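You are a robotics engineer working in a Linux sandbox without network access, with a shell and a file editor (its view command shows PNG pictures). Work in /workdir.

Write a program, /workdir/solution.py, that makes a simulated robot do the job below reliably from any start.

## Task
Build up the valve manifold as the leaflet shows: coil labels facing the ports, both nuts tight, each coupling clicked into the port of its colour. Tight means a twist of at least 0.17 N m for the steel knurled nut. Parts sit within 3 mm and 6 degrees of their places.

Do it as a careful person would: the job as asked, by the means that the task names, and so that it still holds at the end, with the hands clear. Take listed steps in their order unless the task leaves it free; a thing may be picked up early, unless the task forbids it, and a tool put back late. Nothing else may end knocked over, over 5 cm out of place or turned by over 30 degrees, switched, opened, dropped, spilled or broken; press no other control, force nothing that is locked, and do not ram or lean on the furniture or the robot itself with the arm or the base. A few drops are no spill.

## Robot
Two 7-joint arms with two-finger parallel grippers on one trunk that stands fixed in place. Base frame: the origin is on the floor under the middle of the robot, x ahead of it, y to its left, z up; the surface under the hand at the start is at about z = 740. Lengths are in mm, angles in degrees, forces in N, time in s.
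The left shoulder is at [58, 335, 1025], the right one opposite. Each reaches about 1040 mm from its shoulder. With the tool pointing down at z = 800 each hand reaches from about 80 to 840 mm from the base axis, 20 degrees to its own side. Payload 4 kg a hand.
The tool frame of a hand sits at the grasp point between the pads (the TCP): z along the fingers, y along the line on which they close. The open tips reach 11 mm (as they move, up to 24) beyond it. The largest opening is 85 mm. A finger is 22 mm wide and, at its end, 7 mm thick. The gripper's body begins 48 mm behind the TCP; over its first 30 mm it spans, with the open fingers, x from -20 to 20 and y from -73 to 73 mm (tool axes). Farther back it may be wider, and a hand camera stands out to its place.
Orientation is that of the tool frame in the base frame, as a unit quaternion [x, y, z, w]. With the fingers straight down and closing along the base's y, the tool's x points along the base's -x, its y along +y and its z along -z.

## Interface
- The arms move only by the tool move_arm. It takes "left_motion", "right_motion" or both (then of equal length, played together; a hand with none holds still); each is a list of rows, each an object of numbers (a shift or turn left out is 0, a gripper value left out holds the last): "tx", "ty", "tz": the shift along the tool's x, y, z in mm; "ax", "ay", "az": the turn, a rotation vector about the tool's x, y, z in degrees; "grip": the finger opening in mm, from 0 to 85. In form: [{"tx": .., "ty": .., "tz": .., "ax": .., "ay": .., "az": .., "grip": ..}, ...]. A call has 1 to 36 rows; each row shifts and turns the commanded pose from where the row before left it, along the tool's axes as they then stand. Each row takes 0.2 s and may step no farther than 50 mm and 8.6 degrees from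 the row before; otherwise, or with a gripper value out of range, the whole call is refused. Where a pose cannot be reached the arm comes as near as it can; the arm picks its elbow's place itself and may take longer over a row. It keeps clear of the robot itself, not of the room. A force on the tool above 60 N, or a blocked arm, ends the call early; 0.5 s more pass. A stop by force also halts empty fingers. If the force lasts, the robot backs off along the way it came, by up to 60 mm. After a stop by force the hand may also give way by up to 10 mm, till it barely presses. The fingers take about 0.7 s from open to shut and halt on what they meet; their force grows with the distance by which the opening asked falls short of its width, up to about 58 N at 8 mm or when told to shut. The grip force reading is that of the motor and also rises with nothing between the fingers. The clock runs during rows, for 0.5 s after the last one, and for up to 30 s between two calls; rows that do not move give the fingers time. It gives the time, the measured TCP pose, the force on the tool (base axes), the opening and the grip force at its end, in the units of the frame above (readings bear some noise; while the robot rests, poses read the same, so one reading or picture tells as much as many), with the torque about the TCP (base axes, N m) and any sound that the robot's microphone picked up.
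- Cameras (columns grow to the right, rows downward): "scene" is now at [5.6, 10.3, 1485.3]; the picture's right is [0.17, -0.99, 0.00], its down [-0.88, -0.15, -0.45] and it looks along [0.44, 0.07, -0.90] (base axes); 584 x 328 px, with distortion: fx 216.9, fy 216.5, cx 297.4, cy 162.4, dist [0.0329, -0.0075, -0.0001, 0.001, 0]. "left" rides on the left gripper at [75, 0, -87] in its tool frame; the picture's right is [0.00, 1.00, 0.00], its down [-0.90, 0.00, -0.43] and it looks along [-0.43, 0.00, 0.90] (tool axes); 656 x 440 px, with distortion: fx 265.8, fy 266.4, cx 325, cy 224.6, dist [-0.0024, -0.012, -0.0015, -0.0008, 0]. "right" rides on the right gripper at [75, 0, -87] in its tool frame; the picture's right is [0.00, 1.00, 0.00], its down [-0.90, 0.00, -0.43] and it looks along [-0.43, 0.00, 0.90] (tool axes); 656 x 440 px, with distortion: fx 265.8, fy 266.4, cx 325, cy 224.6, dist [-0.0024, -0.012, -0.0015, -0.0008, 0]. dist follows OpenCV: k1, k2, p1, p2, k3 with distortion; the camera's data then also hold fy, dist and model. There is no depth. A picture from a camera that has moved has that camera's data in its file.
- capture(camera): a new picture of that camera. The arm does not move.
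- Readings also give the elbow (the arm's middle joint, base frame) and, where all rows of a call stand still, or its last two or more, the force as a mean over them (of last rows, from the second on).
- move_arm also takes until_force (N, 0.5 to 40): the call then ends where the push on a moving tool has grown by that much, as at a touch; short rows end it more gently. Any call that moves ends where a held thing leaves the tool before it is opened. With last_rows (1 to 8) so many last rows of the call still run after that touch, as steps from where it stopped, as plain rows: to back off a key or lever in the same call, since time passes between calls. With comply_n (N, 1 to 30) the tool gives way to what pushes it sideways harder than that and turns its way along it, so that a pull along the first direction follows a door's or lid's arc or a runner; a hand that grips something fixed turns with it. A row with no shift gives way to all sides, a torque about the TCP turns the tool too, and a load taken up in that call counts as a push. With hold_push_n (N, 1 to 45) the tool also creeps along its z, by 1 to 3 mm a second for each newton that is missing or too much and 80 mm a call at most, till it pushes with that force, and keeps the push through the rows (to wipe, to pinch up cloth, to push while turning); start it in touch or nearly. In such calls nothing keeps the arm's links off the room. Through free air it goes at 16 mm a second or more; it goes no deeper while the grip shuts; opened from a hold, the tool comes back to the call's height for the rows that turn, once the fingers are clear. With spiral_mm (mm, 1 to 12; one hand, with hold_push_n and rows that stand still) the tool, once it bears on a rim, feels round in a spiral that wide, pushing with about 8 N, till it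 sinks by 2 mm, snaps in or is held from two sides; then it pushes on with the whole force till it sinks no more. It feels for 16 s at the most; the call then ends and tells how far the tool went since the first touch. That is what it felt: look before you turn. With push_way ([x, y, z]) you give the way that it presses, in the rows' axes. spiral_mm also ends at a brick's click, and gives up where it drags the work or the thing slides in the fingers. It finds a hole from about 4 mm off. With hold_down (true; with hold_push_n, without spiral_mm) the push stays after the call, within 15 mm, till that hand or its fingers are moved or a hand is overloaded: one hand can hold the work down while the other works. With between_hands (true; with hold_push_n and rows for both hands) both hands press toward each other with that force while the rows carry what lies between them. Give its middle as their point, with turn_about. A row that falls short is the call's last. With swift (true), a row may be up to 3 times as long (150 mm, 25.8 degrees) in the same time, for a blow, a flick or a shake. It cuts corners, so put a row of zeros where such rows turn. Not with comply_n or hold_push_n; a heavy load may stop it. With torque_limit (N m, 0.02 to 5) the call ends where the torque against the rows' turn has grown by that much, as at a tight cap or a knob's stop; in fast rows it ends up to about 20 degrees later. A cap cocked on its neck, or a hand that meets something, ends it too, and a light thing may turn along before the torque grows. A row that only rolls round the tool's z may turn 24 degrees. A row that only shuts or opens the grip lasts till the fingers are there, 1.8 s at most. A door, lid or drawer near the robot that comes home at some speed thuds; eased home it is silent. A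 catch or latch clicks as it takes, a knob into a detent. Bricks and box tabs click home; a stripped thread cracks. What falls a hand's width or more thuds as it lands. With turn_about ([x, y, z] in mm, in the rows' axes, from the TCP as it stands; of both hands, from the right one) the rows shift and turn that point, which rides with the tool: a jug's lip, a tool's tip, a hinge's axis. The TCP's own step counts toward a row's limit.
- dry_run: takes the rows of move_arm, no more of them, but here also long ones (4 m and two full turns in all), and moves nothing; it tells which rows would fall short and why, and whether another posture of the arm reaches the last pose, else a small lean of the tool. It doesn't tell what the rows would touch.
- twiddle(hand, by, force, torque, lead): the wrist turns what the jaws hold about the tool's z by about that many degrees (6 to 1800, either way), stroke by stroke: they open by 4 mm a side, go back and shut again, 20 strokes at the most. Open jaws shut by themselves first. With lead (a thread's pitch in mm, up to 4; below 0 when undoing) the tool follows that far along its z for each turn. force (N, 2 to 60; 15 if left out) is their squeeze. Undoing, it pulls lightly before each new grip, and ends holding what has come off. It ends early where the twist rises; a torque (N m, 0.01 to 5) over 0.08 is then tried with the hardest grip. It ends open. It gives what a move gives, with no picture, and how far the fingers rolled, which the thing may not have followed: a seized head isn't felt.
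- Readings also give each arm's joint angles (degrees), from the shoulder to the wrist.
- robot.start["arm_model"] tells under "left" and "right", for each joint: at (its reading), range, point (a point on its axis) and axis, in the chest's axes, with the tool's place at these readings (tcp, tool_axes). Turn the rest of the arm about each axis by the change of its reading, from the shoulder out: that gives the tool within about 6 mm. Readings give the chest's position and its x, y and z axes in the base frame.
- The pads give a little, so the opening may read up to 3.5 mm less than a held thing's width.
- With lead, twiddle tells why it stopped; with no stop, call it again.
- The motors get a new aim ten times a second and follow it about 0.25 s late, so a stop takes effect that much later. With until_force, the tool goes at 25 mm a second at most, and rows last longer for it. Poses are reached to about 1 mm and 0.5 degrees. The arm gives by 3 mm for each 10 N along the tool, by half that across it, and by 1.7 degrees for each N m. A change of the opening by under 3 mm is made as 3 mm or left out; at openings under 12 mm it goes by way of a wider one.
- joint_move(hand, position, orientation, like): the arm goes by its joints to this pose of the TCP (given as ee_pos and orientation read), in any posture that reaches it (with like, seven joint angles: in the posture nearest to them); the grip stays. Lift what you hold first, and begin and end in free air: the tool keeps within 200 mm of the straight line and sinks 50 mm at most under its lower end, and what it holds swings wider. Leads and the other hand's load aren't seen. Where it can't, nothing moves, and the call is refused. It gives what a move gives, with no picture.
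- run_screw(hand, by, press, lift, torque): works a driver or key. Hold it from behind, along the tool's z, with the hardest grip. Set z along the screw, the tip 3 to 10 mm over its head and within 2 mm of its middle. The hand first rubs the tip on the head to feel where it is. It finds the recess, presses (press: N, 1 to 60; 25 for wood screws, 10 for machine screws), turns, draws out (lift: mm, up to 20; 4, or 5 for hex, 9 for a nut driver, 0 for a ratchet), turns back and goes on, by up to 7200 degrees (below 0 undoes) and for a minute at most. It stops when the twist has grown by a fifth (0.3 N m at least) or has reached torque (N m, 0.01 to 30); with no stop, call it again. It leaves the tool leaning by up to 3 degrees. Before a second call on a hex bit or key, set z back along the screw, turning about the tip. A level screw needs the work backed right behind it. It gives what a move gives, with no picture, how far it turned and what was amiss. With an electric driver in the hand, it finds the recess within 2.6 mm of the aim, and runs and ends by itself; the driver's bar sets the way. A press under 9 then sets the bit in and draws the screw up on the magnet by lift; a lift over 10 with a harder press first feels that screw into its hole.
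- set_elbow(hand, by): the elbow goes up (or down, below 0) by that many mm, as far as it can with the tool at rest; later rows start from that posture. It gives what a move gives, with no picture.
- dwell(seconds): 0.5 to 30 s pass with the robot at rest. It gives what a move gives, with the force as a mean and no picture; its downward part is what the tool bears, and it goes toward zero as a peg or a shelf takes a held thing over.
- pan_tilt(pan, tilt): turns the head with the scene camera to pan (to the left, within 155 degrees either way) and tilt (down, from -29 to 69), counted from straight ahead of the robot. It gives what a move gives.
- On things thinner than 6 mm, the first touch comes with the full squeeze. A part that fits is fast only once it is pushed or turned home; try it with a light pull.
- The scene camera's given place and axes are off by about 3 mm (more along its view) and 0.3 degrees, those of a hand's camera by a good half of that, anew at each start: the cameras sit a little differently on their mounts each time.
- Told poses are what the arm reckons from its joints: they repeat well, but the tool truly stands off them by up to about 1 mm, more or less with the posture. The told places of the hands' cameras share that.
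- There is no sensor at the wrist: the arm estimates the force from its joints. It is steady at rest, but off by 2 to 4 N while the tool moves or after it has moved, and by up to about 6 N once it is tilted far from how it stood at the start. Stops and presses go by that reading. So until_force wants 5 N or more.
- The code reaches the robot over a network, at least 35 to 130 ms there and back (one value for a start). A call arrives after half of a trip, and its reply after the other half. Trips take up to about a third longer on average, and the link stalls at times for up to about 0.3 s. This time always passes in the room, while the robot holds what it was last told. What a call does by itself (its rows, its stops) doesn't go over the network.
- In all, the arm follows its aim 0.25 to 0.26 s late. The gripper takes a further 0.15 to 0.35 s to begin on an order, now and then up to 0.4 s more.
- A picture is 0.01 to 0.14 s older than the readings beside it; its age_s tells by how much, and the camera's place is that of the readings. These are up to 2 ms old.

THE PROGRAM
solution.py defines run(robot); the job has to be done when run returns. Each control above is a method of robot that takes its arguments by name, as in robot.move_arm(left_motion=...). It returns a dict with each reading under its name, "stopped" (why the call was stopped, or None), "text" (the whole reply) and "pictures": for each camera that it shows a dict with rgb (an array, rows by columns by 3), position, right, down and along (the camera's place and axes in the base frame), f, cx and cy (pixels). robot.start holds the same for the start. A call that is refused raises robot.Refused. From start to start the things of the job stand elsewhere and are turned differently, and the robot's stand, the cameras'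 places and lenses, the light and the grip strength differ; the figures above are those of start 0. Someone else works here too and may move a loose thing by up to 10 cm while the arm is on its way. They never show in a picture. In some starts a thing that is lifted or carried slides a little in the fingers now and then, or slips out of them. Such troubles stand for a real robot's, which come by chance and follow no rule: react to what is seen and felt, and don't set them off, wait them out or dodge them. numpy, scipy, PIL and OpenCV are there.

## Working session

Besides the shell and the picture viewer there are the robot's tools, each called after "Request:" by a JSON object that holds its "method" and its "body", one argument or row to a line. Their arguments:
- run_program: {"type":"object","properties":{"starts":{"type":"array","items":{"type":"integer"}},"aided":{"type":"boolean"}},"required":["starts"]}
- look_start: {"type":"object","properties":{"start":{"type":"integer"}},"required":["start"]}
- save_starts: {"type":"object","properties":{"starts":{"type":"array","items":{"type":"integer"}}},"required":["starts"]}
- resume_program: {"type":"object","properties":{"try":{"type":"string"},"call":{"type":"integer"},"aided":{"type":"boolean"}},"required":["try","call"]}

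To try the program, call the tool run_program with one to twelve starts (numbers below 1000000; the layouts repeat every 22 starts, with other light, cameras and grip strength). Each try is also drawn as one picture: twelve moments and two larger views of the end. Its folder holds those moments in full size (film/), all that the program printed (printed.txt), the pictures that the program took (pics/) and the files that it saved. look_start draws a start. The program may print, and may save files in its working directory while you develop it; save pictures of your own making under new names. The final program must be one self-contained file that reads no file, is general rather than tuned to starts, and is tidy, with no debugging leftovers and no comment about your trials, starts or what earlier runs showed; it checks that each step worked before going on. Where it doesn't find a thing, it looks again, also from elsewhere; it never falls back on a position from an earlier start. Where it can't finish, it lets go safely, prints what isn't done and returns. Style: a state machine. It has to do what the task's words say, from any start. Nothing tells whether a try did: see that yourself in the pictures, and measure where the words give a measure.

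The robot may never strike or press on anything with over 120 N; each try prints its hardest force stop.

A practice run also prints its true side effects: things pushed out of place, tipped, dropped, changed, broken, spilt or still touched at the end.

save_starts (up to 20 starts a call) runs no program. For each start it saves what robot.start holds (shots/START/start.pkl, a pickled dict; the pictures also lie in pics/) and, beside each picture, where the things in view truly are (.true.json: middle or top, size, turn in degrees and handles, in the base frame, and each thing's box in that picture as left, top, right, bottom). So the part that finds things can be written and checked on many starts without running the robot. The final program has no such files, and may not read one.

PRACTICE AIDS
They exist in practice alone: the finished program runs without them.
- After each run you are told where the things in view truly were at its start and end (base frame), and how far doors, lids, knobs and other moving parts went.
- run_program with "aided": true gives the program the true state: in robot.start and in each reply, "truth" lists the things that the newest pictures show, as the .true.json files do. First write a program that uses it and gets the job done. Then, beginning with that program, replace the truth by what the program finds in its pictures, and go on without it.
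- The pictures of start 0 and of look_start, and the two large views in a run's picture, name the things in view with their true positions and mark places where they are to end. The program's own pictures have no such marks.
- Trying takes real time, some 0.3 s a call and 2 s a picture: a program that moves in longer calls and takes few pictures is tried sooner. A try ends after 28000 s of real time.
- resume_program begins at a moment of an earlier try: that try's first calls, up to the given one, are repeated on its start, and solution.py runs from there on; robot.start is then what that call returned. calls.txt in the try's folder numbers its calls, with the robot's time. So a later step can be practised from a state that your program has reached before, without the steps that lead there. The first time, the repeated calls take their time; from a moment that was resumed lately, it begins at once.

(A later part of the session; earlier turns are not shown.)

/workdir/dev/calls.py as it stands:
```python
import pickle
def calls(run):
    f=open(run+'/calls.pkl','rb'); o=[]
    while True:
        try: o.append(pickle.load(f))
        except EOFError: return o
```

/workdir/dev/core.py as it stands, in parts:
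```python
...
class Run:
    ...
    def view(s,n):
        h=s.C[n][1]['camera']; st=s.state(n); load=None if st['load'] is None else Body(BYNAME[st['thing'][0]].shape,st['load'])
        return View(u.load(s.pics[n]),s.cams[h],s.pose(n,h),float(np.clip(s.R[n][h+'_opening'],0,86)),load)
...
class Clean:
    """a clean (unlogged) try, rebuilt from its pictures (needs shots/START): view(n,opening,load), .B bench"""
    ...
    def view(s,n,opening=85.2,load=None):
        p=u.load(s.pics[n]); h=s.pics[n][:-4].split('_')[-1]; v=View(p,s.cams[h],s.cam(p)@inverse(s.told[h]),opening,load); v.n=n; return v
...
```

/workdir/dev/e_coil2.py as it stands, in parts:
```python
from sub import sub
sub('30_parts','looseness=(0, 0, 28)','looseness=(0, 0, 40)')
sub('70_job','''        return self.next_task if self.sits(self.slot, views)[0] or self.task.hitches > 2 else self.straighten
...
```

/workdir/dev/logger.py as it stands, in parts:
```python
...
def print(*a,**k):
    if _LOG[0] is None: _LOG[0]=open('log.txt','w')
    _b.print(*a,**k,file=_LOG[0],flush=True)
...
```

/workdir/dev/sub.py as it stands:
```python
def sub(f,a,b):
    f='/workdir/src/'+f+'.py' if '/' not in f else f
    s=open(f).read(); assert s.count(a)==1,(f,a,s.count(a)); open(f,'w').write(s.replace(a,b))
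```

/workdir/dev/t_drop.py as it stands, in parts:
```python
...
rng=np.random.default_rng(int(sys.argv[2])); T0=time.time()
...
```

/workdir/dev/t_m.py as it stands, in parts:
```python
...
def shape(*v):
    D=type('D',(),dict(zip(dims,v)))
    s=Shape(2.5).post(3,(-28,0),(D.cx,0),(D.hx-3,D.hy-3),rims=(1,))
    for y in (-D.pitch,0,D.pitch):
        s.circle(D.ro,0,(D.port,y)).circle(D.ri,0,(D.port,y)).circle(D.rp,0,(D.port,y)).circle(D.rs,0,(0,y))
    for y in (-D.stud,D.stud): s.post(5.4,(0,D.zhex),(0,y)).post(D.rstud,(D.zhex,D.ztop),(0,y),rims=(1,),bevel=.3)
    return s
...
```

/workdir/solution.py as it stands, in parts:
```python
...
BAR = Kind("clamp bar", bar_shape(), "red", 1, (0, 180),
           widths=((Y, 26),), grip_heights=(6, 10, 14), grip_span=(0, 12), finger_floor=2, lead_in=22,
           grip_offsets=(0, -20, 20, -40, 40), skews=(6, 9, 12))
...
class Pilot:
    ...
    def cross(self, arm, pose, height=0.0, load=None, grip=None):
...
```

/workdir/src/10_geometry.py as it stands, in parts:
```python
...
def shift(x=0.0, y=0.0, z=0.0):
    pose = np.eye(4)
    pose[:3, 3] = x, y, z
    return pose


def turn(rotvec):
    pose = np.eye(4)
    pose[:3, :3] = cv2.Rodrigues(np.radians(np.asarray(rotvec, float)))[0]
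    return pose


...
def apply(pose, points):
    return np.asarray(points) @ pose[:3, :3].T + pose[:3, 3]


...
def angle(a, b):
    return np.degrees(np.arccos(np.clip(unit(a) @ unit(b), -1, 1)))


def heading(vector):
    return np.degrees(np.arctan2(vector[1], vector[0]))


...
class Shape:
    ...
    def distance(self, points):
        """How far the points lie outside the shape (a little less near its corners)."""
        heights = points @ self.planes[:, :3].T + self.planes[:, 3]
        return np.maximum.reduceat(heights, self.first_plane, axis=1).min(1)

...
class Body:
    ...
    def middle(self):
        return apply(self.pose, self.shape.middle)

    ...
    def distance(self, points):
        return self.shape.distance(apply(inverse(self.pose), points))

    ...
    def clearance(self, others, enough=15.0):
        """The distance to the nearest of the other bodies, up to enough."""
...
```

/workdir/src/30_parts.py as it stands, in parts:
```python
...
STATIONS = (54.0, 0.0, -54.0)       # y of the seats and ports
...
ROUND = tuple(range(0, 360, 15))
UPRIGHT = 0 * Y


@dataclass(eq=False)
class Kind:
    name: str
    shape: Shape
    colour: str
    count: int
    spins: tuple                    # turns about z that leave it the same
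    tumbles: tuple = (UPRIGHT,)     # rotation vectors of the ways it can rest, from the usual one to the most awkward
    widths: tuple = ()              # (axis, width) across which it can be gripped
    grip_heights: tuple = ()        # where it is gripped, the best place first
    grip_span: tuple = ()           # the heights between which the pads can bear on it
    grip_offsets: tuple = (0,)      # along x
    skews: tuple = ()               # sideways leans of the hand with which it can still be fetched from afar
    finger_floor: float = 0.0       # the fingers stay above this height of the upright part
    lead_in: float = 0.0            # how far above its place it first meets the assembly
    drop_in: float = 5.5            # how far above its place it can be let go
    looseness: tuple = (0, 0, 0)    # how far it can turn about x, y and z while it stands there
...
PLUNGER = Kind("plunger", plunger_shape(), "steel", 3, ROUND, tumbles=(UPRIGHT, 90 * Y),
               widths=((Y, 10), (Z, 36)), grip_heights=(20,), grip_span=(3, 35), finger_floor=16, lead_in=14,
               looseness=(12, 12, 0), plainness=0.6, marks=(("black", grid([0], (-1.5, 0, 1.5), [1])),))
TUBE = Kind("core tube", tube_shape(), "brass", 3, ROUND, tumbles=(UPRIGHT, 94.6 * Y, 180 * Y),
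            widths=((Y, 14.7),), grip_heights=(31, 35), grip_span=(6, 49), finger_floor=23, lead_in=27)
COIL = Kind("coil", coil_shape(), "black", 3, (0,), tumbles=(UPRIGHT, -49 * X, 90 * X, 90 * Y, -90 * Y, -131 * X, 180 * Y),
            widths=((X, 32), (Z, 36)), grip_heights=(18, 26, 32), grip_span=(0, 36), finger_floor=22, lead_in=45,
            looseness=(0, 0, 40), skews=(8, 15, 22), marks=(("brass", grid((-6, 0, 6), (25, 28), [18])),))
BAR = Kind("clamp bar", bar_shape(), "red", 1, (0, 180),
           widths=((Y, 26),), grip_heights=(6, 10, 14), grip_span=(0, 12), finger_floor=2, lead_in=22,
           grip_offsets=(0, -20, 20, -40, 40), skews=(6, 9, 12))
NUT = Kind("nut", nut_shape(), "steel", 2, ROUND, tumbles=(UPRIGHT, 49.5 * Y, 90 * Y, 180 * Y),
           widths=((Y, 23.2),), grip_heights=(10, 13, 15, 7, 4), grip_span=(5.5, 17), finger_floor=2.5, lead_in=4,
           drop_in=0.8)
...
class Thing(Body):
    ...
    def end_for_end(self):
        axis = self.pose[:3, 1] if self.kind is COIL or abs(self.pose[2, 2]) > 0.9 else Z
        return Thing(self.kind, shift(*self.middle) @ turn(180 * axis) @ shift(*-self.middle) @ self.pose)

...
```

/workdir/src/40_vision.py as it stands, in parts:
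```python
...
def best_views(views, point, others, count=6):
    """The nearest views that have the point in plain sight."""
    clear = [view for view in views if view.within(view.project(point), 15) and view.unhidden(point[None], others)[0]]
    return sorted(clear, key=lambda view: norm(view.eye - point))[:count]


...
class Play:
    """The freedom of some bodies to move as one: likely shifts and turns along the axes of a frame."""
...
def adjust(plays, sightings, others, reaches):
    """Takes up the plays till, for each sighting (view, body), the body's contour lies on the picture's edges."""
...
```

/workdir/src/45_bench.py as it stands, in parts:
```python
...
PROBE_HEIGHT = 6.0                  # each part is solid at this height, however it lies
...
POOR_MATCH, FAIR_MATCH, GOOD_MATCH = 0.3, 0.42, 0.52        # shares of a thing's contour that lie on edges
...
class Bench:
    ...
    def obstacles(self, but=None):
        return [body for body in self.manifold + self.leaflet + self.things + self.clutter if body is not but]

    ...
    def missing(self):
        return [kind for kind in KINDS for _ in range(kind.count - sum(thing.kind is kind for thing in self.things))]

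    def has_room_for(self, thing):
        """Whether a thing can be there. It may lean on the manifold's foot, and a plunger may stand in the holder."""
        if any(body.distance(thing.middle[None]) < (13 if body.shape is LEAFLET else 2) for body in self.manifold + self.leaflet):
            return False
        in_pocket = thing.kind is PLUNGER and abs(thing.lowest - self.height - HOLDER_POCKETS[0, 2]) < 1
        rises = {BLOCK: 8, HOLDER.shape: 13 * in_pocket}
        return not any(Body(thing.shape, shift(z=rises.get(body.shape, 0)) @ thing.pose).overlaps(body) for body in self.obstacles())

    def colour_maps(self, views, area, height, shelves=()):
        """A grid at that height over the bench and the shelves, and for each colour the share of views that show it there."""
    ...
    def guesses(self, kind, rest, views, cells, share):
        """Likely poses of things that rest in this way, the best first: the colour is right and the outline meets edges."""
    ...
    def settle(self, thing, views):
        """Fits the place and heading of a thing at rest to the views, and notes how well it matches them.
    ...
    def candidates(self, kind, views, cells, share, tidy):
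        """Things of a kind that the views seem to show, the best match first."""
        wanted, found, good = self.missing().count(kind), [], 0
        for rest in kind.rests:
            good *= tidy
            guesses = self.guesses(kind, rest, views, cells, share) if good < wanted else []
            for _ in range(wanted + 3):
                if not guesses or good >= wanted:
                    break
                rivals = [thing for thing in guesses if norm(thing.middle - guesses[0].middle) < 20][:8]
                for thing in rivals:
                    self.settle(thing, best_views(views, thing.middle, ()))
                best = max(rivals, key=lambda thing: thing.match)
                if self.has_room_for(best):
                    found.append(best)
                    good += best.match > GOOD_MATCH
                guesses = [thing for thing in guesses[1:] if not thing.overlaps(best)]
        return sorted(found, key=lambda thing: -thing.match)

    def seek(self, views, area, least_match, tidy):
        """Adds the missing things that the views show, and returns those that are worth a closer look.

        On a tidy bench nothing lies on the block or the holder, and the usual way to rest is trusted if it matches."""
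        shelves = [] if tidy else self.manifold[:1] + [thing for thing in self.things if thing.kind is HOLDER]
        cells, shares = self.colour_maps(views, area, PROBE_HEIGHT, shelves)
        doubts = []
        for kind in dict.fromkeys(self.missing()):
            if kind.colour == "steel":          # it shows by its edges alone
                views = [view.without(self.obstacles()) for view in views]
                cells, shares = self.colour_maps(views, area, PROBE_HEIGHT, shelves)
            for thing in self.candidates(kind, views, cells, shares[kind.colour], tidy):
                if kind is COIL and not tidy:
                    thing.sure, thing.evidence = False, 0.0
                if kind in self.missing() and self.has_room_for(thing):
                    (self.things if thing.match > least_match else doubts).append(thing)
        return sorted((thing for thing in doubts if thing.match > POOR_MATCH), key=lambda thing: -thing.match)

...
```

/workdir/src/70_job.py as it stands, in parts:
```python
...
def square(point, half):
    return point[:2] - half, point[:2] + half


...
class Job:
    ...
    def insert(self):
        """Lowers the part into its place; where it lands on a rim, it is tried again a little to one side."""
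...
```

```bash
cd /workdir && cat src/40_vision.py
```

```text
# ---------------------------------------------------------------- pictures and model fitting

EDGE_WAYS = 8
BENCH_SPOTS = grid(np.arange(350, 850, 20), np.arange(-650, 320, 20), [740])
COLOURS = {     # least and most of: hue, saturation and brightness with the bench as white, and mm to the next edge
    "red": ((-20, 0.35, 0.15, 0), (15, 1, 9, 999)),
    "green": ((100, 0.25, 0.15, 0), (165, 1, 9, 999)),
    "blue": ((200, 0.38, 0.15, 0), (245, 1, 9, 999)),
    "brass": ((28, 0.35, 0.15, 0), (58, 1, 9, 999)),
    "slate": ((195, 0.1, 0.2, 0), (245, 0.38, 9, 999)),
    "black": ((-60, 0, 0, 0), (300, 0.4, 0.48, 999)),
    "steel": ((-60, 0, 0, 0), (300, 0.2, 9, 7))}


def rows_and_columns(pixels):
    return np.intp(pixels.imag + 0.5), np.intp(pixels.real + 0.5)


def sample(picture, pixels):
    return cv2.remap(picture, np.float32(pixels.real), np.float32(pixels.imag), cv2.INTER_LINEAR, borderMode=cv2.BORDER_REPLICATE)


class View:
    """A picture of a hand's camera, with the pose of the hand that took it."""

    def __init__(self, picture, camera, tool, opening, load=None):
        self.camera, self.tool, self.rgb = camera, tool, np.ascontiguousarray(picture["rgb"], np.uint8)
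        self.focal = np.array([picture["f"], picture.get("fy", picture["f"])])
        self.centre = complex(picture["cx"], picture["cy"])
        self.lens = np.asarray(picture.get("dist", np.zeros(5)), float)
        self.hand = [Body(finger_shape(round(opening)), tool)]          # and what it holds
        if load:
            self.hand.append(Body(load.shape, tool @ load.pose))
        self.known = ()             # bodies whose edges don't count

    def without(self, bodies):
        """The same view, less the edges that these bodies account for."""
        view = copy(self)
        view.known = list(bodies)
        vars(view).pop("edge_distances", None)
        return view

    @property
    def pose(self):
        return self.tool @ self.camera.pose

    @property
    def eye(self):
        return self.pose[:3, 3]

    @cached_property
    def smooth(self):
        return cv2.GaussianBlur(self.rgb.astype(np.float32), (0, 0), 0.8)

    @cached_property
    def grey(self):
        """The colour of the bench in this picture, whatever the camera's cast."""
        samples = self.smooth[::4, ::4].reshape(-1, 3)
        on_bench = self.smooth[rows_and_columns(self.project(BENCH_SPOTS[self.unhidden(BENCH_SPOTS, ())]))]
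        balanced = samples / (np.median(on_bench if len(on_bench) else samples, 0) + 1)
        brightness = balanced.mean(1)
        plain = (brightness > 0.35 * np.percentile(brightness, 80)) & (np.ptp(balanced, axis=1) < 0.2 * brightness)
        return np.median(samples[plain] if plain.any() else samples, 0) + 1

    @cached_property
    def edge_distances(self):
        """For each direction of edges, how far each pixel is from one, in quarter pixels."""
        dx, dy = cv2.Sobel(self.smooth, cv2.CV_32F, 1, 0), cv2.Sobel(self.smooth, cv2.CV_32F, 0, 1)
        xx, yy, xy = (np.einsum("ijk,ijk->ij", a, b) for a, b in ((dx, dx), (dy, dy), (dx, dy)))
        strength = np.sqrt(xx + yy)
        strength *= 20 / max(np.median(strength[::3, ::3]), 5)
        way = np.arctan2(*(cv2.GaussianBlur(part, (0, 0), 0.7) for part in (2 * xy, xx - yy))) / 2
        edges = cv2.Canny(np.int16(strength * np.cos(way)), np.int16(strength * np.sin(way)), 40, 80, L2gradient=True)
        for body in self.known:
            radius = round(1.5 + 1.2 * self.scale(body.middle))
            for row, column in zip(*rows_and_columns(self.contour(body, self.known)[1])):
                cv2.circle(edges, (int(column), int(row)), radius, 0, cv2.FILLED)
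        blanks = ((edges == 0) | (np.abs(np.cos(way - k * np.pi / EDGE_WAYS)) < 0.92) for k in range(EDGE_WAYS))
        return np.uint8([np.minimum(255, 4 * cv2.distanceTransform(np.uint8(blank), cv2.DIST_L2, 3)) for blank in blanks])

    def project(self, points):
        """The pixels of points, as complex numbers: column + row * j."""
        back = inverse(self.pose)
        x, y, depth = back[:3, :3] @ points.reshape(-1, 3).T + back[:3, 3:]
        depth = np.maximum(depth, 0.5 * np.hypot(x, y))
        x, y = x / depth, y / depth
        k1, k2, p1, p2, k3 = self.lens
        r2 = x * x + y * y
        bend = 1 + r2 * (k1 + r2 * (k2 + r2 * k3)) + 2 * p1 * y + 2 * p2 * x
        pixels = (x * bend + p2 * r2) * self.focal[0] + (y * bend + p1 * r2) * (1j * self.focal[1]) + self.centre
        return pixels.reshape(points.shape[:-1])

    def scale(self, point):
        """Pixels per mm at the point."""
        return self.focal[0] / max(50, apply(inverse(self.pose), point)[2])

    def within(self, pixels, border=4):
        row, column = np.divide(self.rgb.shape[:2], 2)
        return (np.abs(pixels.real - column) < column - border) & (np.abs(pixels.imag - row) < row - border)

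    def unhidden(self, points, others, but=None):
        """Which points are in the picture, and behind neither the hand nor the other bodies."""
        seen, eye = self.within(self.project(points)), self.eye
        for body in (*self.hand, *others):
            if body is not but and seen.any():
                seen[seen] = ~body.hides(points[seen], eye)
        return seen

    def colours(self, points):
        """For each colour, at which points the picture has it."""
        rows, columns = rows_and_columns(self.project(points))
        hue, saturation, brightness = cv2.cvtColor(self.smooth[None, rows, columns] / self.grey, cv2.COLOR_RGB2HSV)[0].T
        to_edge = self.edge_distances.min(0)[rows, columns] / 4 * norm(points - self.eye, axis=1) / self.focal[0]
        looks = np.stack([(hue + 60) % 360 - 60, saturation, brightness, to_edge])
        return np.array([((looks >= np.c_[list(least)]) & (looks <= np.c_[list(most)])).all(0) for least, most in COLOURS.values()])

    def contour(self, body, others):
        """The body's visible lines: points in its own frame, their pixels and the normals there."""
        local, tangents = body.shape.contour(apply(inverse(body.pose), self.eye))
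        seen = self.unhidden(apply(body.pose, local), others, but=body)
        local, tangents = local[seen], tangents[seen]
        pixels = self.project(apply(body.pose, local))
        along = self.project(apply(body.pose, local + 0.2 * tangents)) - pixels
        return local, pixels, 1j * np.exp(1j * np.angle(along))

    def shows(self, body, others):
        """Whether most of the body is in sight."""
        return self.within(self.project(body.middle), 20) and self.unhidden(apply(body.pose, body.shape.skin), others).mean() > 0.7

    def edge_hits(self, body, others, shifts, slack):
        """For each shift of the body, how many points of its contour lie on edges, and how many are in view."""
        local, _, normals = self.contour(body, others)
        stride = 1 + len(local) // 80 if len(shifts) > 1 else 1
        pixels = self.project(apply(body.pose, local[::stride]) + shifts[:, None])
        ways = np.intp(np.round(np.angle(normals[::stride]) * EDGE_WAYS / np.pi)) % EDGE_WAYS
        seen = self.within(pixels)
        miss = self.edge_distances[(ways, *rows_and_columns(pixels * seen))] / (4 * np.hypot(2, slack * self.scale(body.middle)))
        weights = 1 / np.sqrt(np.bincount(ways)[ways] + 3)          # long straight sides don't outvote the ends
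        weights *= len(local) / (weights.sum() + 1e-9)
        return (seen * np.maximum(0, 1 - miss * miss)) @ weights, seen @ weights

    def nearest_edges(self, pixels, normals, reach):
        """For each contour point, the offset of the edge that goes best with it, and a weight."""
        offsets = np.arange(-reach - 1, reach + 1.1, 0.5)
        spots = pixels[:, None] + normals[:, None] * np.add.outer((-1.5j, 0, 1.5j), offsets).ravel()
        values = sample(self.smooth, spots).reshape(len(pixels), 3, len(offsets), 3).mean(1)
        strength, offsets = norm(values[:, 2:] - values[:, :-2], axis=2), offsets[2:-2]
        before, here, after = strength[:, :-2], strength[:, 1:-1], strength[:, 2:]
        merit = (here >= before) * (here > after) * np.sqrt(here) * np.exp(-(offsets / reach) ** 2)
        pick = np.arange(len(pixels)), merit.argmax(1)
        bend = np.minimum(before[pick] - 2 * here[pick] + after[pick], -1e-6)
        found = offsets[pick[1]] + np.clip(0.25 * (before[pick] - after[pick]) / bend, -0.25, 0.25)
        return found, (merit[pick] > 0) * here[pick] ** 2 / (here[pick] ** 2 + 5.0 ** 2)


def has_slid(view):
    """Whether the part in the hand shows clearly off the place where it was gripped."""
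    load, slides = view.hand[1], np.arange(-6, 6.1, 0.5)
    across = unit(np.cross(view.tool[:3, 1], load.middle - view.eye))
    scores = support(load, [view], (), np.outer(slides, across))
    return scores.max() > scores[np.abs(slides) <= 1].max() + 0.15


def best_views(views, point, others, count=6):
    """The nearest views that have the point in plain sight."""
    clear = [view for view in views if view.within(view.project(point), 15) and view.unhidden(point[None], others)[0]]
    return sorted(clear, key=lambda view: norm(view.eye - point))[:count]


def support(body, views, others, shifts=np.zeros((1, 3)), slack=0.5):
    """For each shift of the body, the share of its contour that lies within about slack mm of an edge."""
    hits, seen = np.sum([np.zeros((2, len(shifts)))] + [view.edge_hits(body, others, shifts, slack) for view in views], 0)
    return hits / (seen + 10)


def sharpness(body, views, others):
    """The share of the body's contour that lies on edges to within a part of a pixel."""
    contours = [(view, *view.contour(body, others)[1:]) for view in views]
    found = [view.nearest_edges(pixels, normals, 2) for view, pixels, normals in contours if len(pixels)]
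    offsets, weights = np.hstack(found + [np.zeros((2, 5))])
    return (weights * np.exp(-(offsets / 0.7) ** 2)).mean()


def strokes(text, width):
    """How much ink a centred line of print, so many half mm wide, has at each half mm across a coil's label."""
    sheet = cv2.putText(np.zeros((60, 200), np.uint8), text, (10, 45), cv2.FONT_HERSHEY_SIMPLEX, 1.2, 255, 4)
    ink = cv2.resize(np.trim_zeros(sheet.mean(0)), (1, width), interpolation=cv2.INTER_AREA)
    return np.pad(ink.ravel(), (37 - width) // 2)


def lettering(coil, view, others):
    """From -1 to 1, how surely the view shows a coil's label with "COIL" at the top and "8 W" at the foot."""
    points = apply(coil.pose, grid(np.arange(-18, 18.1, 0.5), [-18], np.arange(-3, 39.1, 0.5)))
    face = sample(np.float32(view.rgb.mean(2)), view.project(points).reshape(73, -1))
    blank = np.pad(np.ones((45, 50), np.float32), 6)
    _, fit, _, (z, x) = cv2.minMaxLoc(cv2.matchTemplate(face, blank, cv2.TM_CCOEFF_NORMED))
    if fit < 0.6 or not view.unhidden(apply(coil.pose, grid((-8, 8), [-19.5], (12, 26))), [coil, *others]).all():
        return 0.0
    label = face[x + 10:x + 47, z + 6:z + 56]
    return np.corrcoef(label[::-1, 7:17].mean(1) - label[:, 34:44].mean(1), strokes("COIL", 33) - strokes("8 W", 25)[::-1])[0, 1]


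def colour_shares(points, views, others):
    """For each colour and point, the share of the views that show it there, the near ones counting most."""
    votes, voters = np.zeros((len(COLOURS), len(points))), np.zeros(len(points))
    for view in views:
        seen = view.unhidden(points, others)
        if seen.any():
            weight = (300 / norm(points[seen] - view.eye, axis=1)) ** 2
            votes[:, seen] += weight * view.colours(points[seen])
            voters[seen] += weight
    return dict(zip(COLOURS, votes / (voters + 0.1)))


class Play:
    """The freedom of some bodies to move as one: likely shifts and turns along the axes of a frame."""

    def __init__(self, bodies, frame, spread):
        self.bodies, self.frame = bodies, frame
        self.ways = np.diag(spread)[np.nonzero(spread)]
        self.poses = [inverse(frame) @ body.pose for body in bodies]

    def take_up(self, amounts):
        moved = self.frame @ twist(amounts @ self.ways)
        for body, pose in zip(self.bodies, self.poses):
            body.pose = moved @ pose


def adjust(plays, sightings, others, reaches):
    """Takes up the plays till, for each sighting (view, body), the body's contour lies on the picture's edges."""
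    ends = np.cumsum([len(play.ways) for play in plays])
    amounts = np.zeros(ends[-1])

    def motion(amounts):
        for play, share in zip(plays, np.split(amounts, ends)):
            play.take_up(share)
        return np.concatenate([((view.project(apply(body.pose, local)) - pixels) / normals).real
                               for view, body, local, pixels, normals in contours])

    for reach in reaches:
        contours = [(view, body, *view.contour(body, others)) for view, body in sightings]
        contours = [contour for contour in contours if len(contour[-1])]
        if not contours:
            return
        wanted, trust = np.hstack([view.nearest_edges(pixels, normals, reach) for view, _, _, pixels, normals in contours])
        rates = np.stack([motion(amounts + 0.01 * way) / 0.01 for way in np.eye(len(amounts))], 1)
        step = np.zeros(len(amounts))
        for scale in np.geomspace(reach, 0.4 + reach / 5, 6):
            weighted = rates.T * trust / (1 + ((wanted - rates @ step) / scale) ** 2) ** 2
            step = np.linalg.solve(weighted @ rates + np.eye(len(step)), weighted @ wanted - amounts)
        amounts += step
        motion(amounts)
```

Request:
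{"method": "save_starts", "body": {
  "starts": [517]
}}

```text
shots/517: start.pkl, pics/000_scene.true.json, pics/000_right.true.json, pics/000_left.true.json
```

```bash
cd /workdir; sed -n '/^class Body/,$p' src/10_geometry.py; cat dev/st_412.py; cat dev/mk.sh; grep -n "def look_round" -A22 src/55_travel.py; cat shots/517/pics/000_scene.true.json | head -c 600
```

```text
class Body:
    """A shape at a pose."""

    def __init__(self, shape, pose):
        self.shape, self.pose = shape, pose

    @property
    def middle(self):
        return apply(self.pose, self.shape.middle)

    @property
    def lowest(self):
        return (self.shape.skin @ self.pose[2, :3]).min() + self.pose[2, 3]

    def distance(self, points):
        return self.shape.distance(apply(inverse(self.pose), points))

    def hides(self, points, eye, grow=1.0):
        rays, off = points - eye, self.middle - eye
        close = (rays @ off) ** 2 > (off @ off - (self.shape.reach + grow) ** 2) * np.einsum("ij,ij->i", rays, rays)
        if close.any():
            back = inverse(self.pose)
            close[close] = self.shape.hides(apply(back, points[close]), apply(back, eye), grow)
        return close

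    def overlaps(self, other):
        return min(self.clearance([other], 0), other.distance(self.middle[None])[0]) < -2.5

    def clearance(self, others, enough=15.0):
        """The distance to the nearest of the other bodies, up to enough."""
        least = enough
        for other in others:
            if norm(other.middle - self.middle) < self.shape.reach + other.shape.reach + least:
                for a, b in ((self, other), (other, self)):
                    points = apply(inverse(b.pose) @ a.pose, a.shape.skin)
                    points = points[(np.abs(points - b.shape.middle) < b.shape.extent + least).all(1)]
                    if len(points):
                        least = min(least, b.shape.distance(points).min())
        return least


from core import *
R=Clean('035_start412'); R.stack([]); B=R.B
B.seek([R.view(n) for n in sorted(R.pics)[:24]],B.area,FAIR_MATCH,True)
L=lambda p:np.round(p,6).tolist()
print('DEV_RESUME=',dict(block=[L(b.pose) for b in B.manifold],leaflet=[L(b.pose) for b in B.leaflet],ports=B.ports,things=[(t.kind.name,L(t.pose),t.fitted) for t in B.things],cams={h:L(c.pose) for h,c in R.cams.items()},aims=None,done=[True]*11,proud=[0]*10))
# usage: mk.sh [stop kind] [skip nuts] [drop chance] [run:call to resume from]
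cd /workdir; (cat src/*.py dev/logger.py; echo "DEV_STOP='$1'; DEV_SKIP_NUTS=${2:-0}; DEV_DROP=${3:-0}"; if [ -n "$4" ]; then python3 dev/st.py $4; else echo DEV_RESUME=None; fi; cat dev/x4.py) > solution.py; python3 -c "import solution"
160:    def look_round(self, thing, distance=160.0):
161-        """Four close pictures of a thing by one camera: two from either end, or from a coil's label and its back."""
162-        options, (axis, spread) = [], (thing.pose[:3, 1], 110) if thing.kind is COIL else (thing.pose[:3, 2], 75)
163-        for arm, half_turn in product(self.arms, (0, 180)):
164-            spin = half_turn + (heading(axis) + 90 if abs(axis[2]) < 0.9 else 45 * arm.side)
165-            points = thing.middle + apply(turn(spin * Z), grid((-10, 45), (-spread, spread), [0]))
166-            poses = [self.vantage(arm, point, distance, spin) for point in points]
167-            cost = sum(20 if pose is None else arm.kinematics.posture(pose)[0] + (pose[2, 3] - thing.middle[2]) / 30
168-                       + gap(arm.aim, pose)[0] / 1000 for pose in poses)
169-            options.append((cost, arm, poses))
170-        return self.tour(*min(options, key=lambda option: option[0])[1:])
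171-
172-
{"time_s": 0.0, "things": [{"name": "valve plunger", "centre": [471.0, -107.0, 758.0], "size": [10.0, 10.0, 36.0], "yaw": -92.0, "tilt": 0, "foot_top_z": [740.0, 776.0]}, {"name": "brass core tube", "centre": [698.0, 214.0, 765.0], "size": [22.0, 21.0, 50.0], "yaw": -119.0, "tilt": 0, "foot_top_z": [740.0, 790.0], "box": [217, 153, 224, 162]}, {"name": "black solenoid coil", "centre": [435.0, -183.0, 758.0], "size": [32.0, 49.0, 36.0], "yaw": 84.0, "tilt": 0, "foot_top_z": [740.0, 776.0], "box": [309, 182, 318, 194]}, {"name": "valve plunger", "centre": [529.0, -109.0, 745.0], "size": [10.0, 1
```

```bash
cd /workdir && cat > /tmp/e1.py <<'E'
import sys; sys.path.insert(0,'dev')
from sub import sub
sub('30_parts','''    @cached_property
    def rests(self):
        """Its poses at rest on the plane z = 0, over the origin."""
        poses = [turn(tumble) @ shift(z=-self.shape.middle[2]) for tumble in self.tumbles]
        return [shift(z=-apply(pose, self.shape.skin)[:, 2].min()) @ pose for pose in poses]
''','''    def tumbled(self, tumble):
        """Its pose on the plane z = 0, over the origin, when it is turned by that rotation vector."""
        pose = turn(tumble) @ shift(z=-self.shape.middle[2])
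        return shift(z=-apply(pose, self.shape.skin)[:, 2].min()) @ pose

    @cached_property
    def rests(self):
        return [self.tumbled(tumble) for tumble in self.tumbles]
''')
sub('30_parts','''    widths: tuple = ()              #''','''    leans: tuple = LEANS            # tilts about y at which it is sought if it may be propped up on something
    widths: tuple = ()              #''')
sub('30_parts','''UPRIGHT = 0 * Y
''','''UPRIGHT = 0 * Y
LEANS = (20, 38, 56, 74, 106, 124, 142, 160)
''')
sub('30_parts','''"red", 1, (0, 180),
''','''"red", 1, (0, 180), leans=(4, 8, 12, 16, 20, -4, -8, -12, -16, -20),
''')
sub('30_parts','''        axis = self.pose[:3, 1] if self.kind is COIL or abs(self.pose[2, 2]) > 0.9 else Z
''','''        lies = self.kind is not COIL and abs(self.pose[2, 2]) < (0.9 if self.kind is NUT else 0.15)
        axis = Z if lies else self.pose[:3, 1]
''')
sub('45_bench','''        return sorted(found, key=lambda thing: -thing.match)

    def seek(''','''        return found

    def propped(self, kind, views, area):
        """Things of a kind that the views seem to show with one end on the bench and the other on something else."""
        others, found = self.obstacles(), []
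        for lean in kind.leans:
            stance = kind.tumbled(lean * Y)
            height = Thing(kind, stance).middle[2]
            cells, shares = self.colour_maps(views, area, height)
            near = np.min([body.distance(cells.reshape(-1, 3)) for body in others], 0).reshape(len(cells), -1) < kind.shape.reach + 10
            for thing in self.guesses(kind, shift(z=PROBE_HEIGHT - height) @ stance, views, cells, near * shares[kind.colour])[:3]:
                frame = shift(*thing.middle) @ turn(heading(thing.pose[:3, 1]) * Z)
                close = best_views(views, thing.middle, ())
                play = Play([thing], frame, (3, 3, 2, 8, 8 * (kind.spins is not ROUND), 8))
                adjust([play], list(product(close, [thing])), others, (5, 4, 3, 2))
                self.settle(thing, close)
                thing.match -= 0.1          # what is free to tilt fits anything a little better
                if thing.clearance(others) < 2.5 and thing.lowest > self.height - 2.5 and self.has_room_for(thing):
                    found.append(thing)
        return found

    def seek(''')
sub('45_bench','''"""Things of a kind that the views seem to show, the best match first."""''','''"""Things of a kind that the views seem to show at rest."""''')
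sub('45_bench','''            for thing in self.candidates(kind, views, cells, shares[kind.colour], tidy):
''','''            found = self.candidates(kind, views, cells, shares[kind.colour], tidy)
            if not tidy and all(thing.match < GOOD_MATCH for thing in found):
                found += self.propped(kind, views, area)
            for thing in sorted(found, key=lambda thing: -thing.match):
''')
E
python3 /tmp/e1.py
cat > dev/t_517.py <<'E'
from core import *
import time
R=Clean('042_start517'); B=R.B
B.seek([R.view(n) for n in sorted(R.pics)[:24]],B.area,FAIR_MATCH,True)
M=B.manifold[0].pose
B.things=[t for t in B.things if t.kind is not PLUNGER and not (t.kind is TUBE and t.middle[1]<150)]
T=[Thing(PLUNGER,M@shift(0,y,-14)@turn(-90*Z)) for y in STATIONS]+[Thing(TUBE,M@shift(0,54,-5)@turn(-90*Z))]
for t in T: t.fitted=True
B.things+=T
def show(t): return f"{t.kind.name} {t.middle.round(1)} tilt {angle(t.pose[:3,2],Z):.0f} head {heading(t.pose[:3,2]):.0f} low {t.lowest-B.height:.1f} clr {t.clearance(B.obstacles(but=t)):.1f} match {t.match:.2f}"
if __name__=='__main__':
    print([k.name for k in B.missing()])
    V=[R.view(n) for n in (172,176,178,180,182)]
    t0=time.time()
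    for t in B.propped(TUBE,V,square(np.array([650,-70]),200)): print('  ',show(t))
    print(time.time()-t0); t0=time.time()
    d=B.seek(V,square(np.array([650,-70]),200),np.inf,False)
    for t in d: print(show(t))
    print(time.time()-t0)
E
python3 dev/t_517.py
```

```text
['core tube']
   core tube [660.4 -51.1 763.6] tilt 50 head 173 low -1.0 clr 0.5 match 0.70
   core tube [660.4 -51.2 763.7] tilt 49 head 173 low -1.0 clr 0.5 match 0.69
   core tube [656.7 -49.3 760. ] tilt 64 head 168 low -0.9 clr -6.3 match 0.46
   core tube [662.7 -50.9 760.9] tilt 122 head -14 low 1.3 clr -3.9 match 0.26
   core tube [661.9 -51.1 761.9] tilt 121 head -4 low 2.5 clr -4.6 match 0.23
   core tube [660.2 -50.9 763.1] tilt 127 head -22 low 2.1 clr -2.5 match 0.23
   core tube [662.  -51.3 762.4] tilt 139 head -10 low -1.5 clr 0.3 match 0.28
   core tube [662.3 -52.2 763.9] tilt 137 head -3 low 0.5 clr 0.8 match 0.29
3.025904893875122
core tube [660.4 -51.1 763.6] tilt 50 head 173 low -1.0 clr 0.5 match 0.70
core tube [660.4 -51.2 763.7] tilt 49 head 173 low -1.0 clr 0.5 match 0.69
core tube [656.7 -49.3 760. ] tilt 64 head 168 low -0.9 clr -6.3 match 0.46
3.3887341022491455
```

```bash
cd /workdir && python3 - <<'E'
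import sys; sys.path.insert(0,'dev')
from sub import sub
sub('45_bench','if thing.clearance(others) < 2.5 and','if abs(thing.clearance(others)) < 2.5 and')
E
cat dev/x4.py; cat dev/t_drop.py; sed -n 138,150p runs/042_start517/calls.txt
```

```text
def _wrap(cls,name,after):
    f=getattr(cls,name)
    def g(s,*a,**k):
        before=[x.pose.copy() for x in a if isinstance(x,Body)]; t=_time.process_time()
        r=f(s,*a,**k); after(s,r,a,before,_time.process_time()-t); return r
    g.__name__=name; setattr(cls,name,g)
def _f(v): return str(np.round(v,1).tolist()).replace(' ','')
def _t(t): return f'{t.kind.name}{_f(t.middle)}/{angle(t.pose[:3,2],Z):.0f}:{t.match:.2f}'
_wrap(Bench,'seek',lambda s,r,a,b,t:print(' seek',len(a[0]),f'{t:.0f}s','missing',[k.name for k in s.missing()],'doubts',*map(_t,r[:3]),'| last',*map(_t,s.things[-2:])))
_wrap(Bench,'review',lambda s,r,a,b,t:print(' review gone:',*map(_t,r),'| ok:',*[f'{x.kind.name[:4]}:{x.match:.2f}' for x in s.things if not x.fitted and norm(x.middle[:2]-np.mean(a[1],0))<150]))
_wrap(Bench,'pinpoint',lambda s,r,a,b,t:print(' pinpoint',_t(a[0]),'moved',_f(a[0].middle-apply(b[0],a[0].shape.middle))))
_wrap(Bench,'orient',lambda s,r,a,b,t:print(' orient',len(a[1]),_t(a[0]),f'ev {a[0].evidence:.2f}','FLIP'*int(a[0].pose[:3,2]@b[0][:3,2]<0)))
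_wrap(Bench,'as_seen',lambda s,r,a,b,t:print(' as_seen',_f(r[:3,3]),_f(r[:3,3]-a[0][:3,3])))
_wrap(Job,'sits',lambda s,r,a,b,t:print(' SITS',r[0],len(a[1]),a[0].kind.name,f'{r[1].match:.2f}',_f((inverse(a[0].place)@r[1].pose)[:3,3]),_f(rotvec(inverse(a[0].place)@r[1].pose))))
_wrap(Planner,'next_transfer',lambda s,T,a,b,t:print(' plan',f'{t:.0f}s',T and f"{_t(T.thing)} home={T.home} {'SKEW'*T.pick.grasp.skewed} {T.pick.arm.name} w{T.pick.grasp.width:.0f} lean {angle(T.pick.tool[:3,2],-Z):.0f}/{angle(T.put.tool[:3,2],-Z):.0f} cost {T.pick.cost:.1f},{T.put.cost:.1f} to {_f(T.put.tool[:3,3])}"))
_wrap(Arm,'lower',lambda s,r,a,b,t:print(f' lower short {r:.1f} lat',_f((s.pose-a[0])[:2,3])))
_REAL={'n':0}
def _states():
    import inspect
    for name,f in list(vars(Job).items()):
        if inspect.isfunction(f) and len(inspect.signature(f).parameters)==1 and name not in('run','holds_part','resume','look_about','back_off','list_tasks','next_task'):
            def mk(f,name):
                def g(s):
                    sl=s.task and s.slot
                    print('==',name,s.task.verb if s.task else '',sl.kind.name if sl else '')
                    _pickle.dump(dict(n=_REAL['r'].n,state=name,things=[(t.kind.name,t.pose,t.fitted) for t in s.bench.things],block=[b.pose for b in s.bench.manifold],leaflet=[b.pose for b in s.bench.leaflet],cams={a.name:a.camera.pose for a in s.arms},load=s.load and s.load.pose,
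                        thing=s.transfer and (s.transfer.thing.kind.name,s.transfer.thing.pose),home=s.transfer and s.transfer.home,arm=s.transfer and s.transfer.pick.arm.name,slot=sl and sl.place,ports=s.bench.ports,done=[t.done for t in s.tasks],proud=[t.proud for t in s.slots],aims={a.name:a.aim for a in s.arms}),_REAL['f']); _REAL['f'].flush()
                    if sl and sl.kind.name==DEV_STOP and name=='choose': return None
                    if DEV_SKIP_NUTS and name in('run_down','tighten'): return s.next_task
                    if DEV_DROP and name=='carry' and _REAL['rng'].random()<DEV_DROP and s.task.hitches<2: _REAL['drop']=_REAL['rng'].random()
                    try: return f(s)
                    finally: _REAL['drop']=None
                return g
            setattr(Job,name,mk(f,name))
    glide=Arm.glide
    def dglide(s,poses,**k):
        j=_REAL['job']
        if _REAL.get('drop') is None or s is not j.transfer.pick.arm: return glide(s,poses,**k)
        glide(s,poses[:1+int(_REAL['drop']*len(poses))],**k); s.grip(s.opening+12); s.grip(0); raise Hitch('DEV DROP '+j.transfer.thing.kind.name+_f(s.pose[:3,3]))
    Arm.glide=dglide
_states()
def _restore(job,st):
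    B=job.bench; K={k.name:k for k in KINDS}; M=np.array(st['block'][0])
    B.manifold=[Body(sh,np.array(p)) for sh,p in zip((BLOCK,STUD,STUD),st['block'])]; B.leaflet=[Body(LEAFLET,np.array(p)) for p in st['leaflet']]; B.height=M[2,3]-30; B.wall=M[1,3]+700; B.ports=st['ports']; B.area=M[:2,3]+(-380,-520),M[:2,3]+(260,540)
    for k,p,f in st['things']: t=Thing(K[k],np.array(p)); t.fitted=f; B.things.append(t)
    for a in job.arms: a.camera.pose=np.array(st['cams'][a.name]); a.aim=np.array(st['aims'][a.name]) if st['aims'] else a.pose
    job.pilot.mark_lanes(); job.list_tasks()
    for t,d in zip(job.tasks,st['done']): t.done=d
    for sl,p in zip(job.slots,st['proud']): sl.proud=p; sl.thing=next((t for t in B.things if t.fitted and t.kind is sl.kind and norm((t.pose-sl.seat)[:2,3])<8),None)
def run(robot):
    r=_REAL['r']=Logged(robot); _REAL['f']=open('states.pkl','wb'); job=_REAL['job']=Job(r); _REAL['rng']=np.random.default_rng()
    if DEV_RESUME: _restore(job,DEV_RESUME)
    try: job.run()
    except Exception:
        import traceback; print(traceback.format_exc()); _b.print(traceback.format_exc()[-400:])
    _b.print('tasks left',sum(not t.done for t in job.tasks),'hitches',sum(t.hitches for t in job.tasks))
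from core import *
exec(open('dev/fake.py').read())
SL=[(PLUNGER,shift(0,y,-14)) for y in STATIONS]+[(TUBE,shift(0,y,-5)) for y in STATIONS]+[(COIL,shift(0,y,0)@turn(-90*Z)) for y in STATIONS]+[(BAR,shift(0,0,36)@turn(90*Z))]+[(NUT,shift(0,y,54)) for y in STUDS]+[(k,shift(PORT_X,y,-3.5)) for k,y in zip(COUPLINGS,(-54,0,54))]
rng=np.random.default_rng(int(sys.argv[2])); T0=time.time()
for run,V,B,th in cached(eval(sys.argv[1])):
    M=B.manifold[0].pose; B.area=M[:2, 3] + (-380, -520), M[:2, 3] + (260, 540)
    L=Link(Fake(run)); arms=[Arm(L,'left'),Arm(L,'right')]; Pilot(arms,B); P=Planner(arms,B)
    for trial in range(int(sys.argv[3])):
        i=rng.integers(15); kind,seat=SL[i]; B.things=[copy(t) for t in th]
        for k,s in SL[:i]:
            t=min([t for t in B.loose() if t.kind is k],key=lambda t:norm(t.middle-M[:3,3])); t.pose=M@s; t.fitted=True
        t=rng.choice([t for t in B.loose() if t.kind is kind]); src=t.middle; B.things.remove(t); r=rng.integers(len(kind.rests))
        for _ in range(500):
            a=rng.random(); p=a*src[:2]+(1-a)*(M@seat)[:2,3]+rng.normal(0,25,2); top=[b for b in B.obstacles() if b.shape in(BLOCK,HOLDER.shape) and b.distance(np.r_[p,B.height+12][None])[0]<-5.5]
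            z=top[0].middle[2]+top[0].shape.extent[2] if top else B.height
            t.pose=shift(*p,z)@turn(rng.random()*360*Z)@kind.rests[r]
            if t.clearance(B.obstacles())>-.1 and B.has_room_for(t): break
        B.things.append(t); o=[]; t0=time.time(); loc=apply(inverse(M),t.middle).round(); hd=heading((inverse(M)@t.pose)[:3,2]); cl=t.clearance([b for b in B.obstacles(t) if b not in top],60)
        for k,s in [x for x in SL[i:] if x[0] is kind]:
            for _ in range(9):
                T=P.next_transfer(k,M@s)
                if not T: break
                o.append(f"{'*' if T.thing is t else T.thing.kind.name[:3]}{'' if T.home else '>'+str(T.thing.kind.rank(T.put.tool@inverse(T.put.grasp.hold)))}")
                T.thing.pose=T.put.tool@inverse(T.put.grasp.hold)
                if T.home: T.thing.fitted=True; break
            if not(T and T.home) or t.fitted: break
        if not t.fitted or len(o)>7: print(run,'ok' if t.fitted else 'FAIL',kind.name,i,'rest',r,'TOP'*len(top),loc,f'h{hd:.0f} cl{cl:.0f} {time.time()-t0:.0f}s',*o,flush=True)
print('done',round(time.time()-T0))
138 270.5 s move_arm
139 270.6 s capture
140 272.0 s move_arm
141 273.8 s move_arm
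142 275.8 s move_arm
143 277.2 s move_arm
144 282.4 s move_arm
145 282.5 s capture
146 287.6 s move_arm
147 293.2 s move_arm
148 293.3 s capture
149 295.1 s move_arm
150 295.2 s capture
```

```bash
cd /workdir && python3 - <<'E'
s=open('dev/x4.py').read()
if "st.get('gone'" not in s:
    s=s.replace("    for t,d in zip(job.tasks,st['done'])","    job.gone=[Thing(K[k],np.array(p)) for k,p in st.get('gone',())]\n    for t,d in zip(job.tasks,st['done'])")
    open('dev/x4.py','w').write(s)
s=open('dev/t_drop.py').read()
a=s.index("        for _ in range(500):"); b=s.index("        B.things.append(t); o=[]")
s=s[:a]+'''        top=[]
        for _ in range(5000):
            r=rng.uniform(4,20) if kind is BAR else rng.choice([rng.uniform(15,65),rng.uniform(115,165)]); side=rng.choice([0,180,0,180,90,-90]); hd=side+rng.normal(0,8)
            d=apply(turn((side+heading(M[:3,0]))*Z),X); p0=apply(M,(-22,0,-30))+np.cross(Z,d)*rng.uniform(-1,1)*(110 if side%180==0 else 40)
            for u in np.arange(260,0,-1):
                t.pose=shift(*p0-u*d)@turn((hd+heading(M[:3,0])+180*(kind is BAR))*Z)@kind.tumbled(r*Y)
                if t.clearance(B.manifold[:1])<0.8: break
            if t.clearance(B.obstacles())>-.3: break
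        r=round(r)
'''+s[b:]
s=s.replace("i=rng.integers(15);","i=rng.choice([0,1,2,3,4,5,9,12,13,14]);").replace("if not t.fitted or len(o)>7: print","print")
open('dev/t_lean.py','w').write(s)
E
cat > dev/st_517.py <<'E'
from t_517 import *
L=lambda p:np.round(p,6).tolist()
print('DEV_RESUME=',dict(block=[L(b.pose) for b in B.manifold],leaflet=[L(b.pose) for b in B.leaflet],ports=B.ports,things=[(t.kind.name,L(t.pose),t.fitted) for t in B.things],cams={h:L(c.pose) for h,c in R.cams.items()},aims=None,done=[True]*5,proud=[0]*4,gone=[('core tube',L(shift(655,-70,830)))]))
E
(cat src/*.py dev/logger.py; echo "DEV_STOP='coil'; DEV_SKIP_NUTS=0; DEV_DROP=0"; python3 dev/st_517.py; cat dev/x4.py) > solution.py; python3 -c "import solution"; nproc; (timeout 560 python3 dev/t_lean.py '[0,5]' 1 8 > /tmp/l1.txt 2>&1 &  timeout 560 python3 dev/t_lean.py '[3,10]' 2 8 > /tmp/l2.txt 2>&1; wait); cat /tmp/l1.txt /tmp/l2.txt
```

```text
2
0 ok core tube 4 rest 162  [ 39. -72.  -4.] h-176 cl1 33s cor *>2 *>1 *
0 ok core tube 3 rest 116  [  -8. -162.  -13.] h94 cl1 10s cor cor *>1 *
0 ok core tube 4 rest 38  [-80. -52.  -4.] h-6 cl0 5s cor *
0 ok core tube 4 rest 29  [ -4. 140.  -3.] h-112 cl0 5s cor *
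0 ok plunger 2 rest 29  [-53. 138. -12.] h-91 cl1 1s *
0 ok core tube 4 rest 161  [-83.  -9.  -4.] h-4 cl0 34s cor *>2 *>1 *
0 ok plunger 0 rest 47  [ 41. -75. -15.] h179 cl1 6s plu plu *
0 ok core tube 5 rest 41  [-81.  40.  -4.] h5 cl0 2s *
5 FAIL green coupling 12 rest 155  [-80.  78.  -9.] h7 cl0 3s
5 ok plunger 1 rest 139  [ 40. -32. -13.] h-180 cl1 4s plu *>1 *
5 FAIL plunger 2 rest 57  [ 42. -67. -17.] h-178 cl0 11s cla>0
5 ok blue coupling 14 rest 139  [-85.  20. -11.] h-6 cl1 4s *>0 *
5 ok red coupling 13 rest 16  [  9. 139.  -8.] h-102 cl1 2s *
5 ok plunger 0 rest 53  [  4. 135. -16.] h-83 cl0 6s plu plu *>1 *
5 FAIL red coupling 13 rest 134  [ 42.  71. -13.] h-176 cl0 4s
5 ok core tube 5 rest 128  [-92.  29.  -9.] h-18 cl1 4s *>1 *
done 133
3 ok red coupling 13 rest 30  [-80.  50.  -9.] h14 cl-0 11s *>0 *
3 ok plunger 0 rest 18  [ 33.  77. -12.] h-172 cl0 30s plu plu *>0 *
3 ok green coupling 12 rest 48  [ 43. -40. -12.] h-176 cl1 2s *
3 ok clamp bar 9 rest 10  [-131.    2.   -5.] h-173 cl1 2s *
3 ok plunger 1 rest 131  [ -6. 155. -15.] h-74 cl1 7s plu *>1 *
3 ok green coupling 12 rest 20  [-79.  77.  -8.] h9 cl-0 13s *>0 *
3 FAIL red coupling 13 rest 135  [ 42. -80. -12.] h-173 cl1 5s
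3 ok plunger 2 rest 60  [ -37. -135.  -18.] h81 cl0 4s *>1 *
10 ok clamp bar 9 rest 17  [ -60. -110.    9.] h-89 cl1 17s *
10 ok green coupling 12 rest 135  [-86. -70. -12.] h5 cl1 4s *>0 *
10 FAIL plunger 1 rest 146  [ 38. -55. -12.] h-168 cl0 27s plu red>0 cla>0
10 FAIL plunger 0 rest 163  [ 34. -12. -11.] h-166 cl0 55s plu plu red>0 cla>0
10 ok plunger 2 rest 30  [ 37.  45. -12.] h179 cl0 2s *
10 FAIL green coupling 12 rest 156  [-80. 106.  -9.] h9 cl1 3s
10 ok core tube 3 rest 17  [-61. 141.  -3.] h-92 cl1 39s cor cor *
10 ok core tube 3 rest 137  [46. 47. -7.] h167 cl0 53s cor *>1 cor *
done 274
```

Request:
{"method": "resume_program", "body": {
  "try": "runs/042_start517",
  "call": 145
}}

```text
start 517: the program ran to its end; ended at 441 s after 88 calls; force stops 0; side effects: none; picture: runs/044_start517/film.png
truly, at the start (base frame, mm): valve plunger middle [471.0, -107.0, 758.0], turned -92.0 degrees; brass core tube middle [698.0, 214.0, 765.0], turned -119.0 degrees; black solenoid coil middle [435.0, -183.0, 758.0], turned 84.0 degrees; valve plunger middle [529.0, -109.0, 745.0], turned 80.0 degrees; brass core tube middle [695.0, 102.0, 765.0], turned -172.0 degrees; black solenoid coil middle [755.0, -468.0, 758.0], turned 16.0 degrees; valve plunger middle [709.0, -68.0, 758.0], turned -103.0 degrees; brass core tube middle [752.0, -89.0, 765.0], turned 4.0 degrees; black solenoid coil middle [440.0, -265.0, 758.0], turned 89.0 degrees; red clamp bar middle [683.0, -206.0, 746.0], turned -93.0 degrees; blue outlet coupling middle [486.0, -45.0, 748.0], turned -164.0 degrees; red outlet coupling middle [466.0, 115.0, 748.0], turned 96.0 degrees; green outlet coupling middle [652.0, 166.0, 748.0], turned 75.0 degrees;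 steel knurled nut middle [768.0, -35.0, 748.0], turned 25.0 degrees; steel knurled nut middle [614.0, -394.0, 748.0], turned -47.0 degrees; valve parts holder middle [555.0, 95.0, 749.0], turned -90.0 degrees
truly, at the end (base frame, mm): brass core tube middle [617.0, -159.0, 790.0], turned -179.0 degrees; black solenoid coil middle [435.0, -183.0, 758.0], turned 84.0 degrees; brass core tube middle [617.0, -214.0, 790.0], turned -164.0 degrees; black solenoid coil middle [755.0, -468.0, 758.0], turned 16.0 degrees; brass core tube middle [617.0, -106.0, 790.0], turned 3.0 degrees; black solenoid coil middle [440.0, -265.0, 758.0], turned 89.0 degrees; red clamp bar middle [683.0, -206.0, 746.0], turned -93.0 degrees; blue outlet coupling middle [486.0, -45.0, 748.0], turned -164.0 degrees; red outlet coupling middle [466.0, 115.0, 748.0], turned 96.0 degrees; green outlet coupling middle [652.0, 166.0, 748.0], turned 75.0 degrees; steel knurled nut middle [614.0, -394.0, 748.0], turned -47.0 degrees; manifold leaflet middle [935.0, -136.0, 873.0], turned -93.0 degrees; valve parts holder middle [555.0, 95.0, 749.0], turned -90.0 degrees
tasks left 20 hitches 0
```

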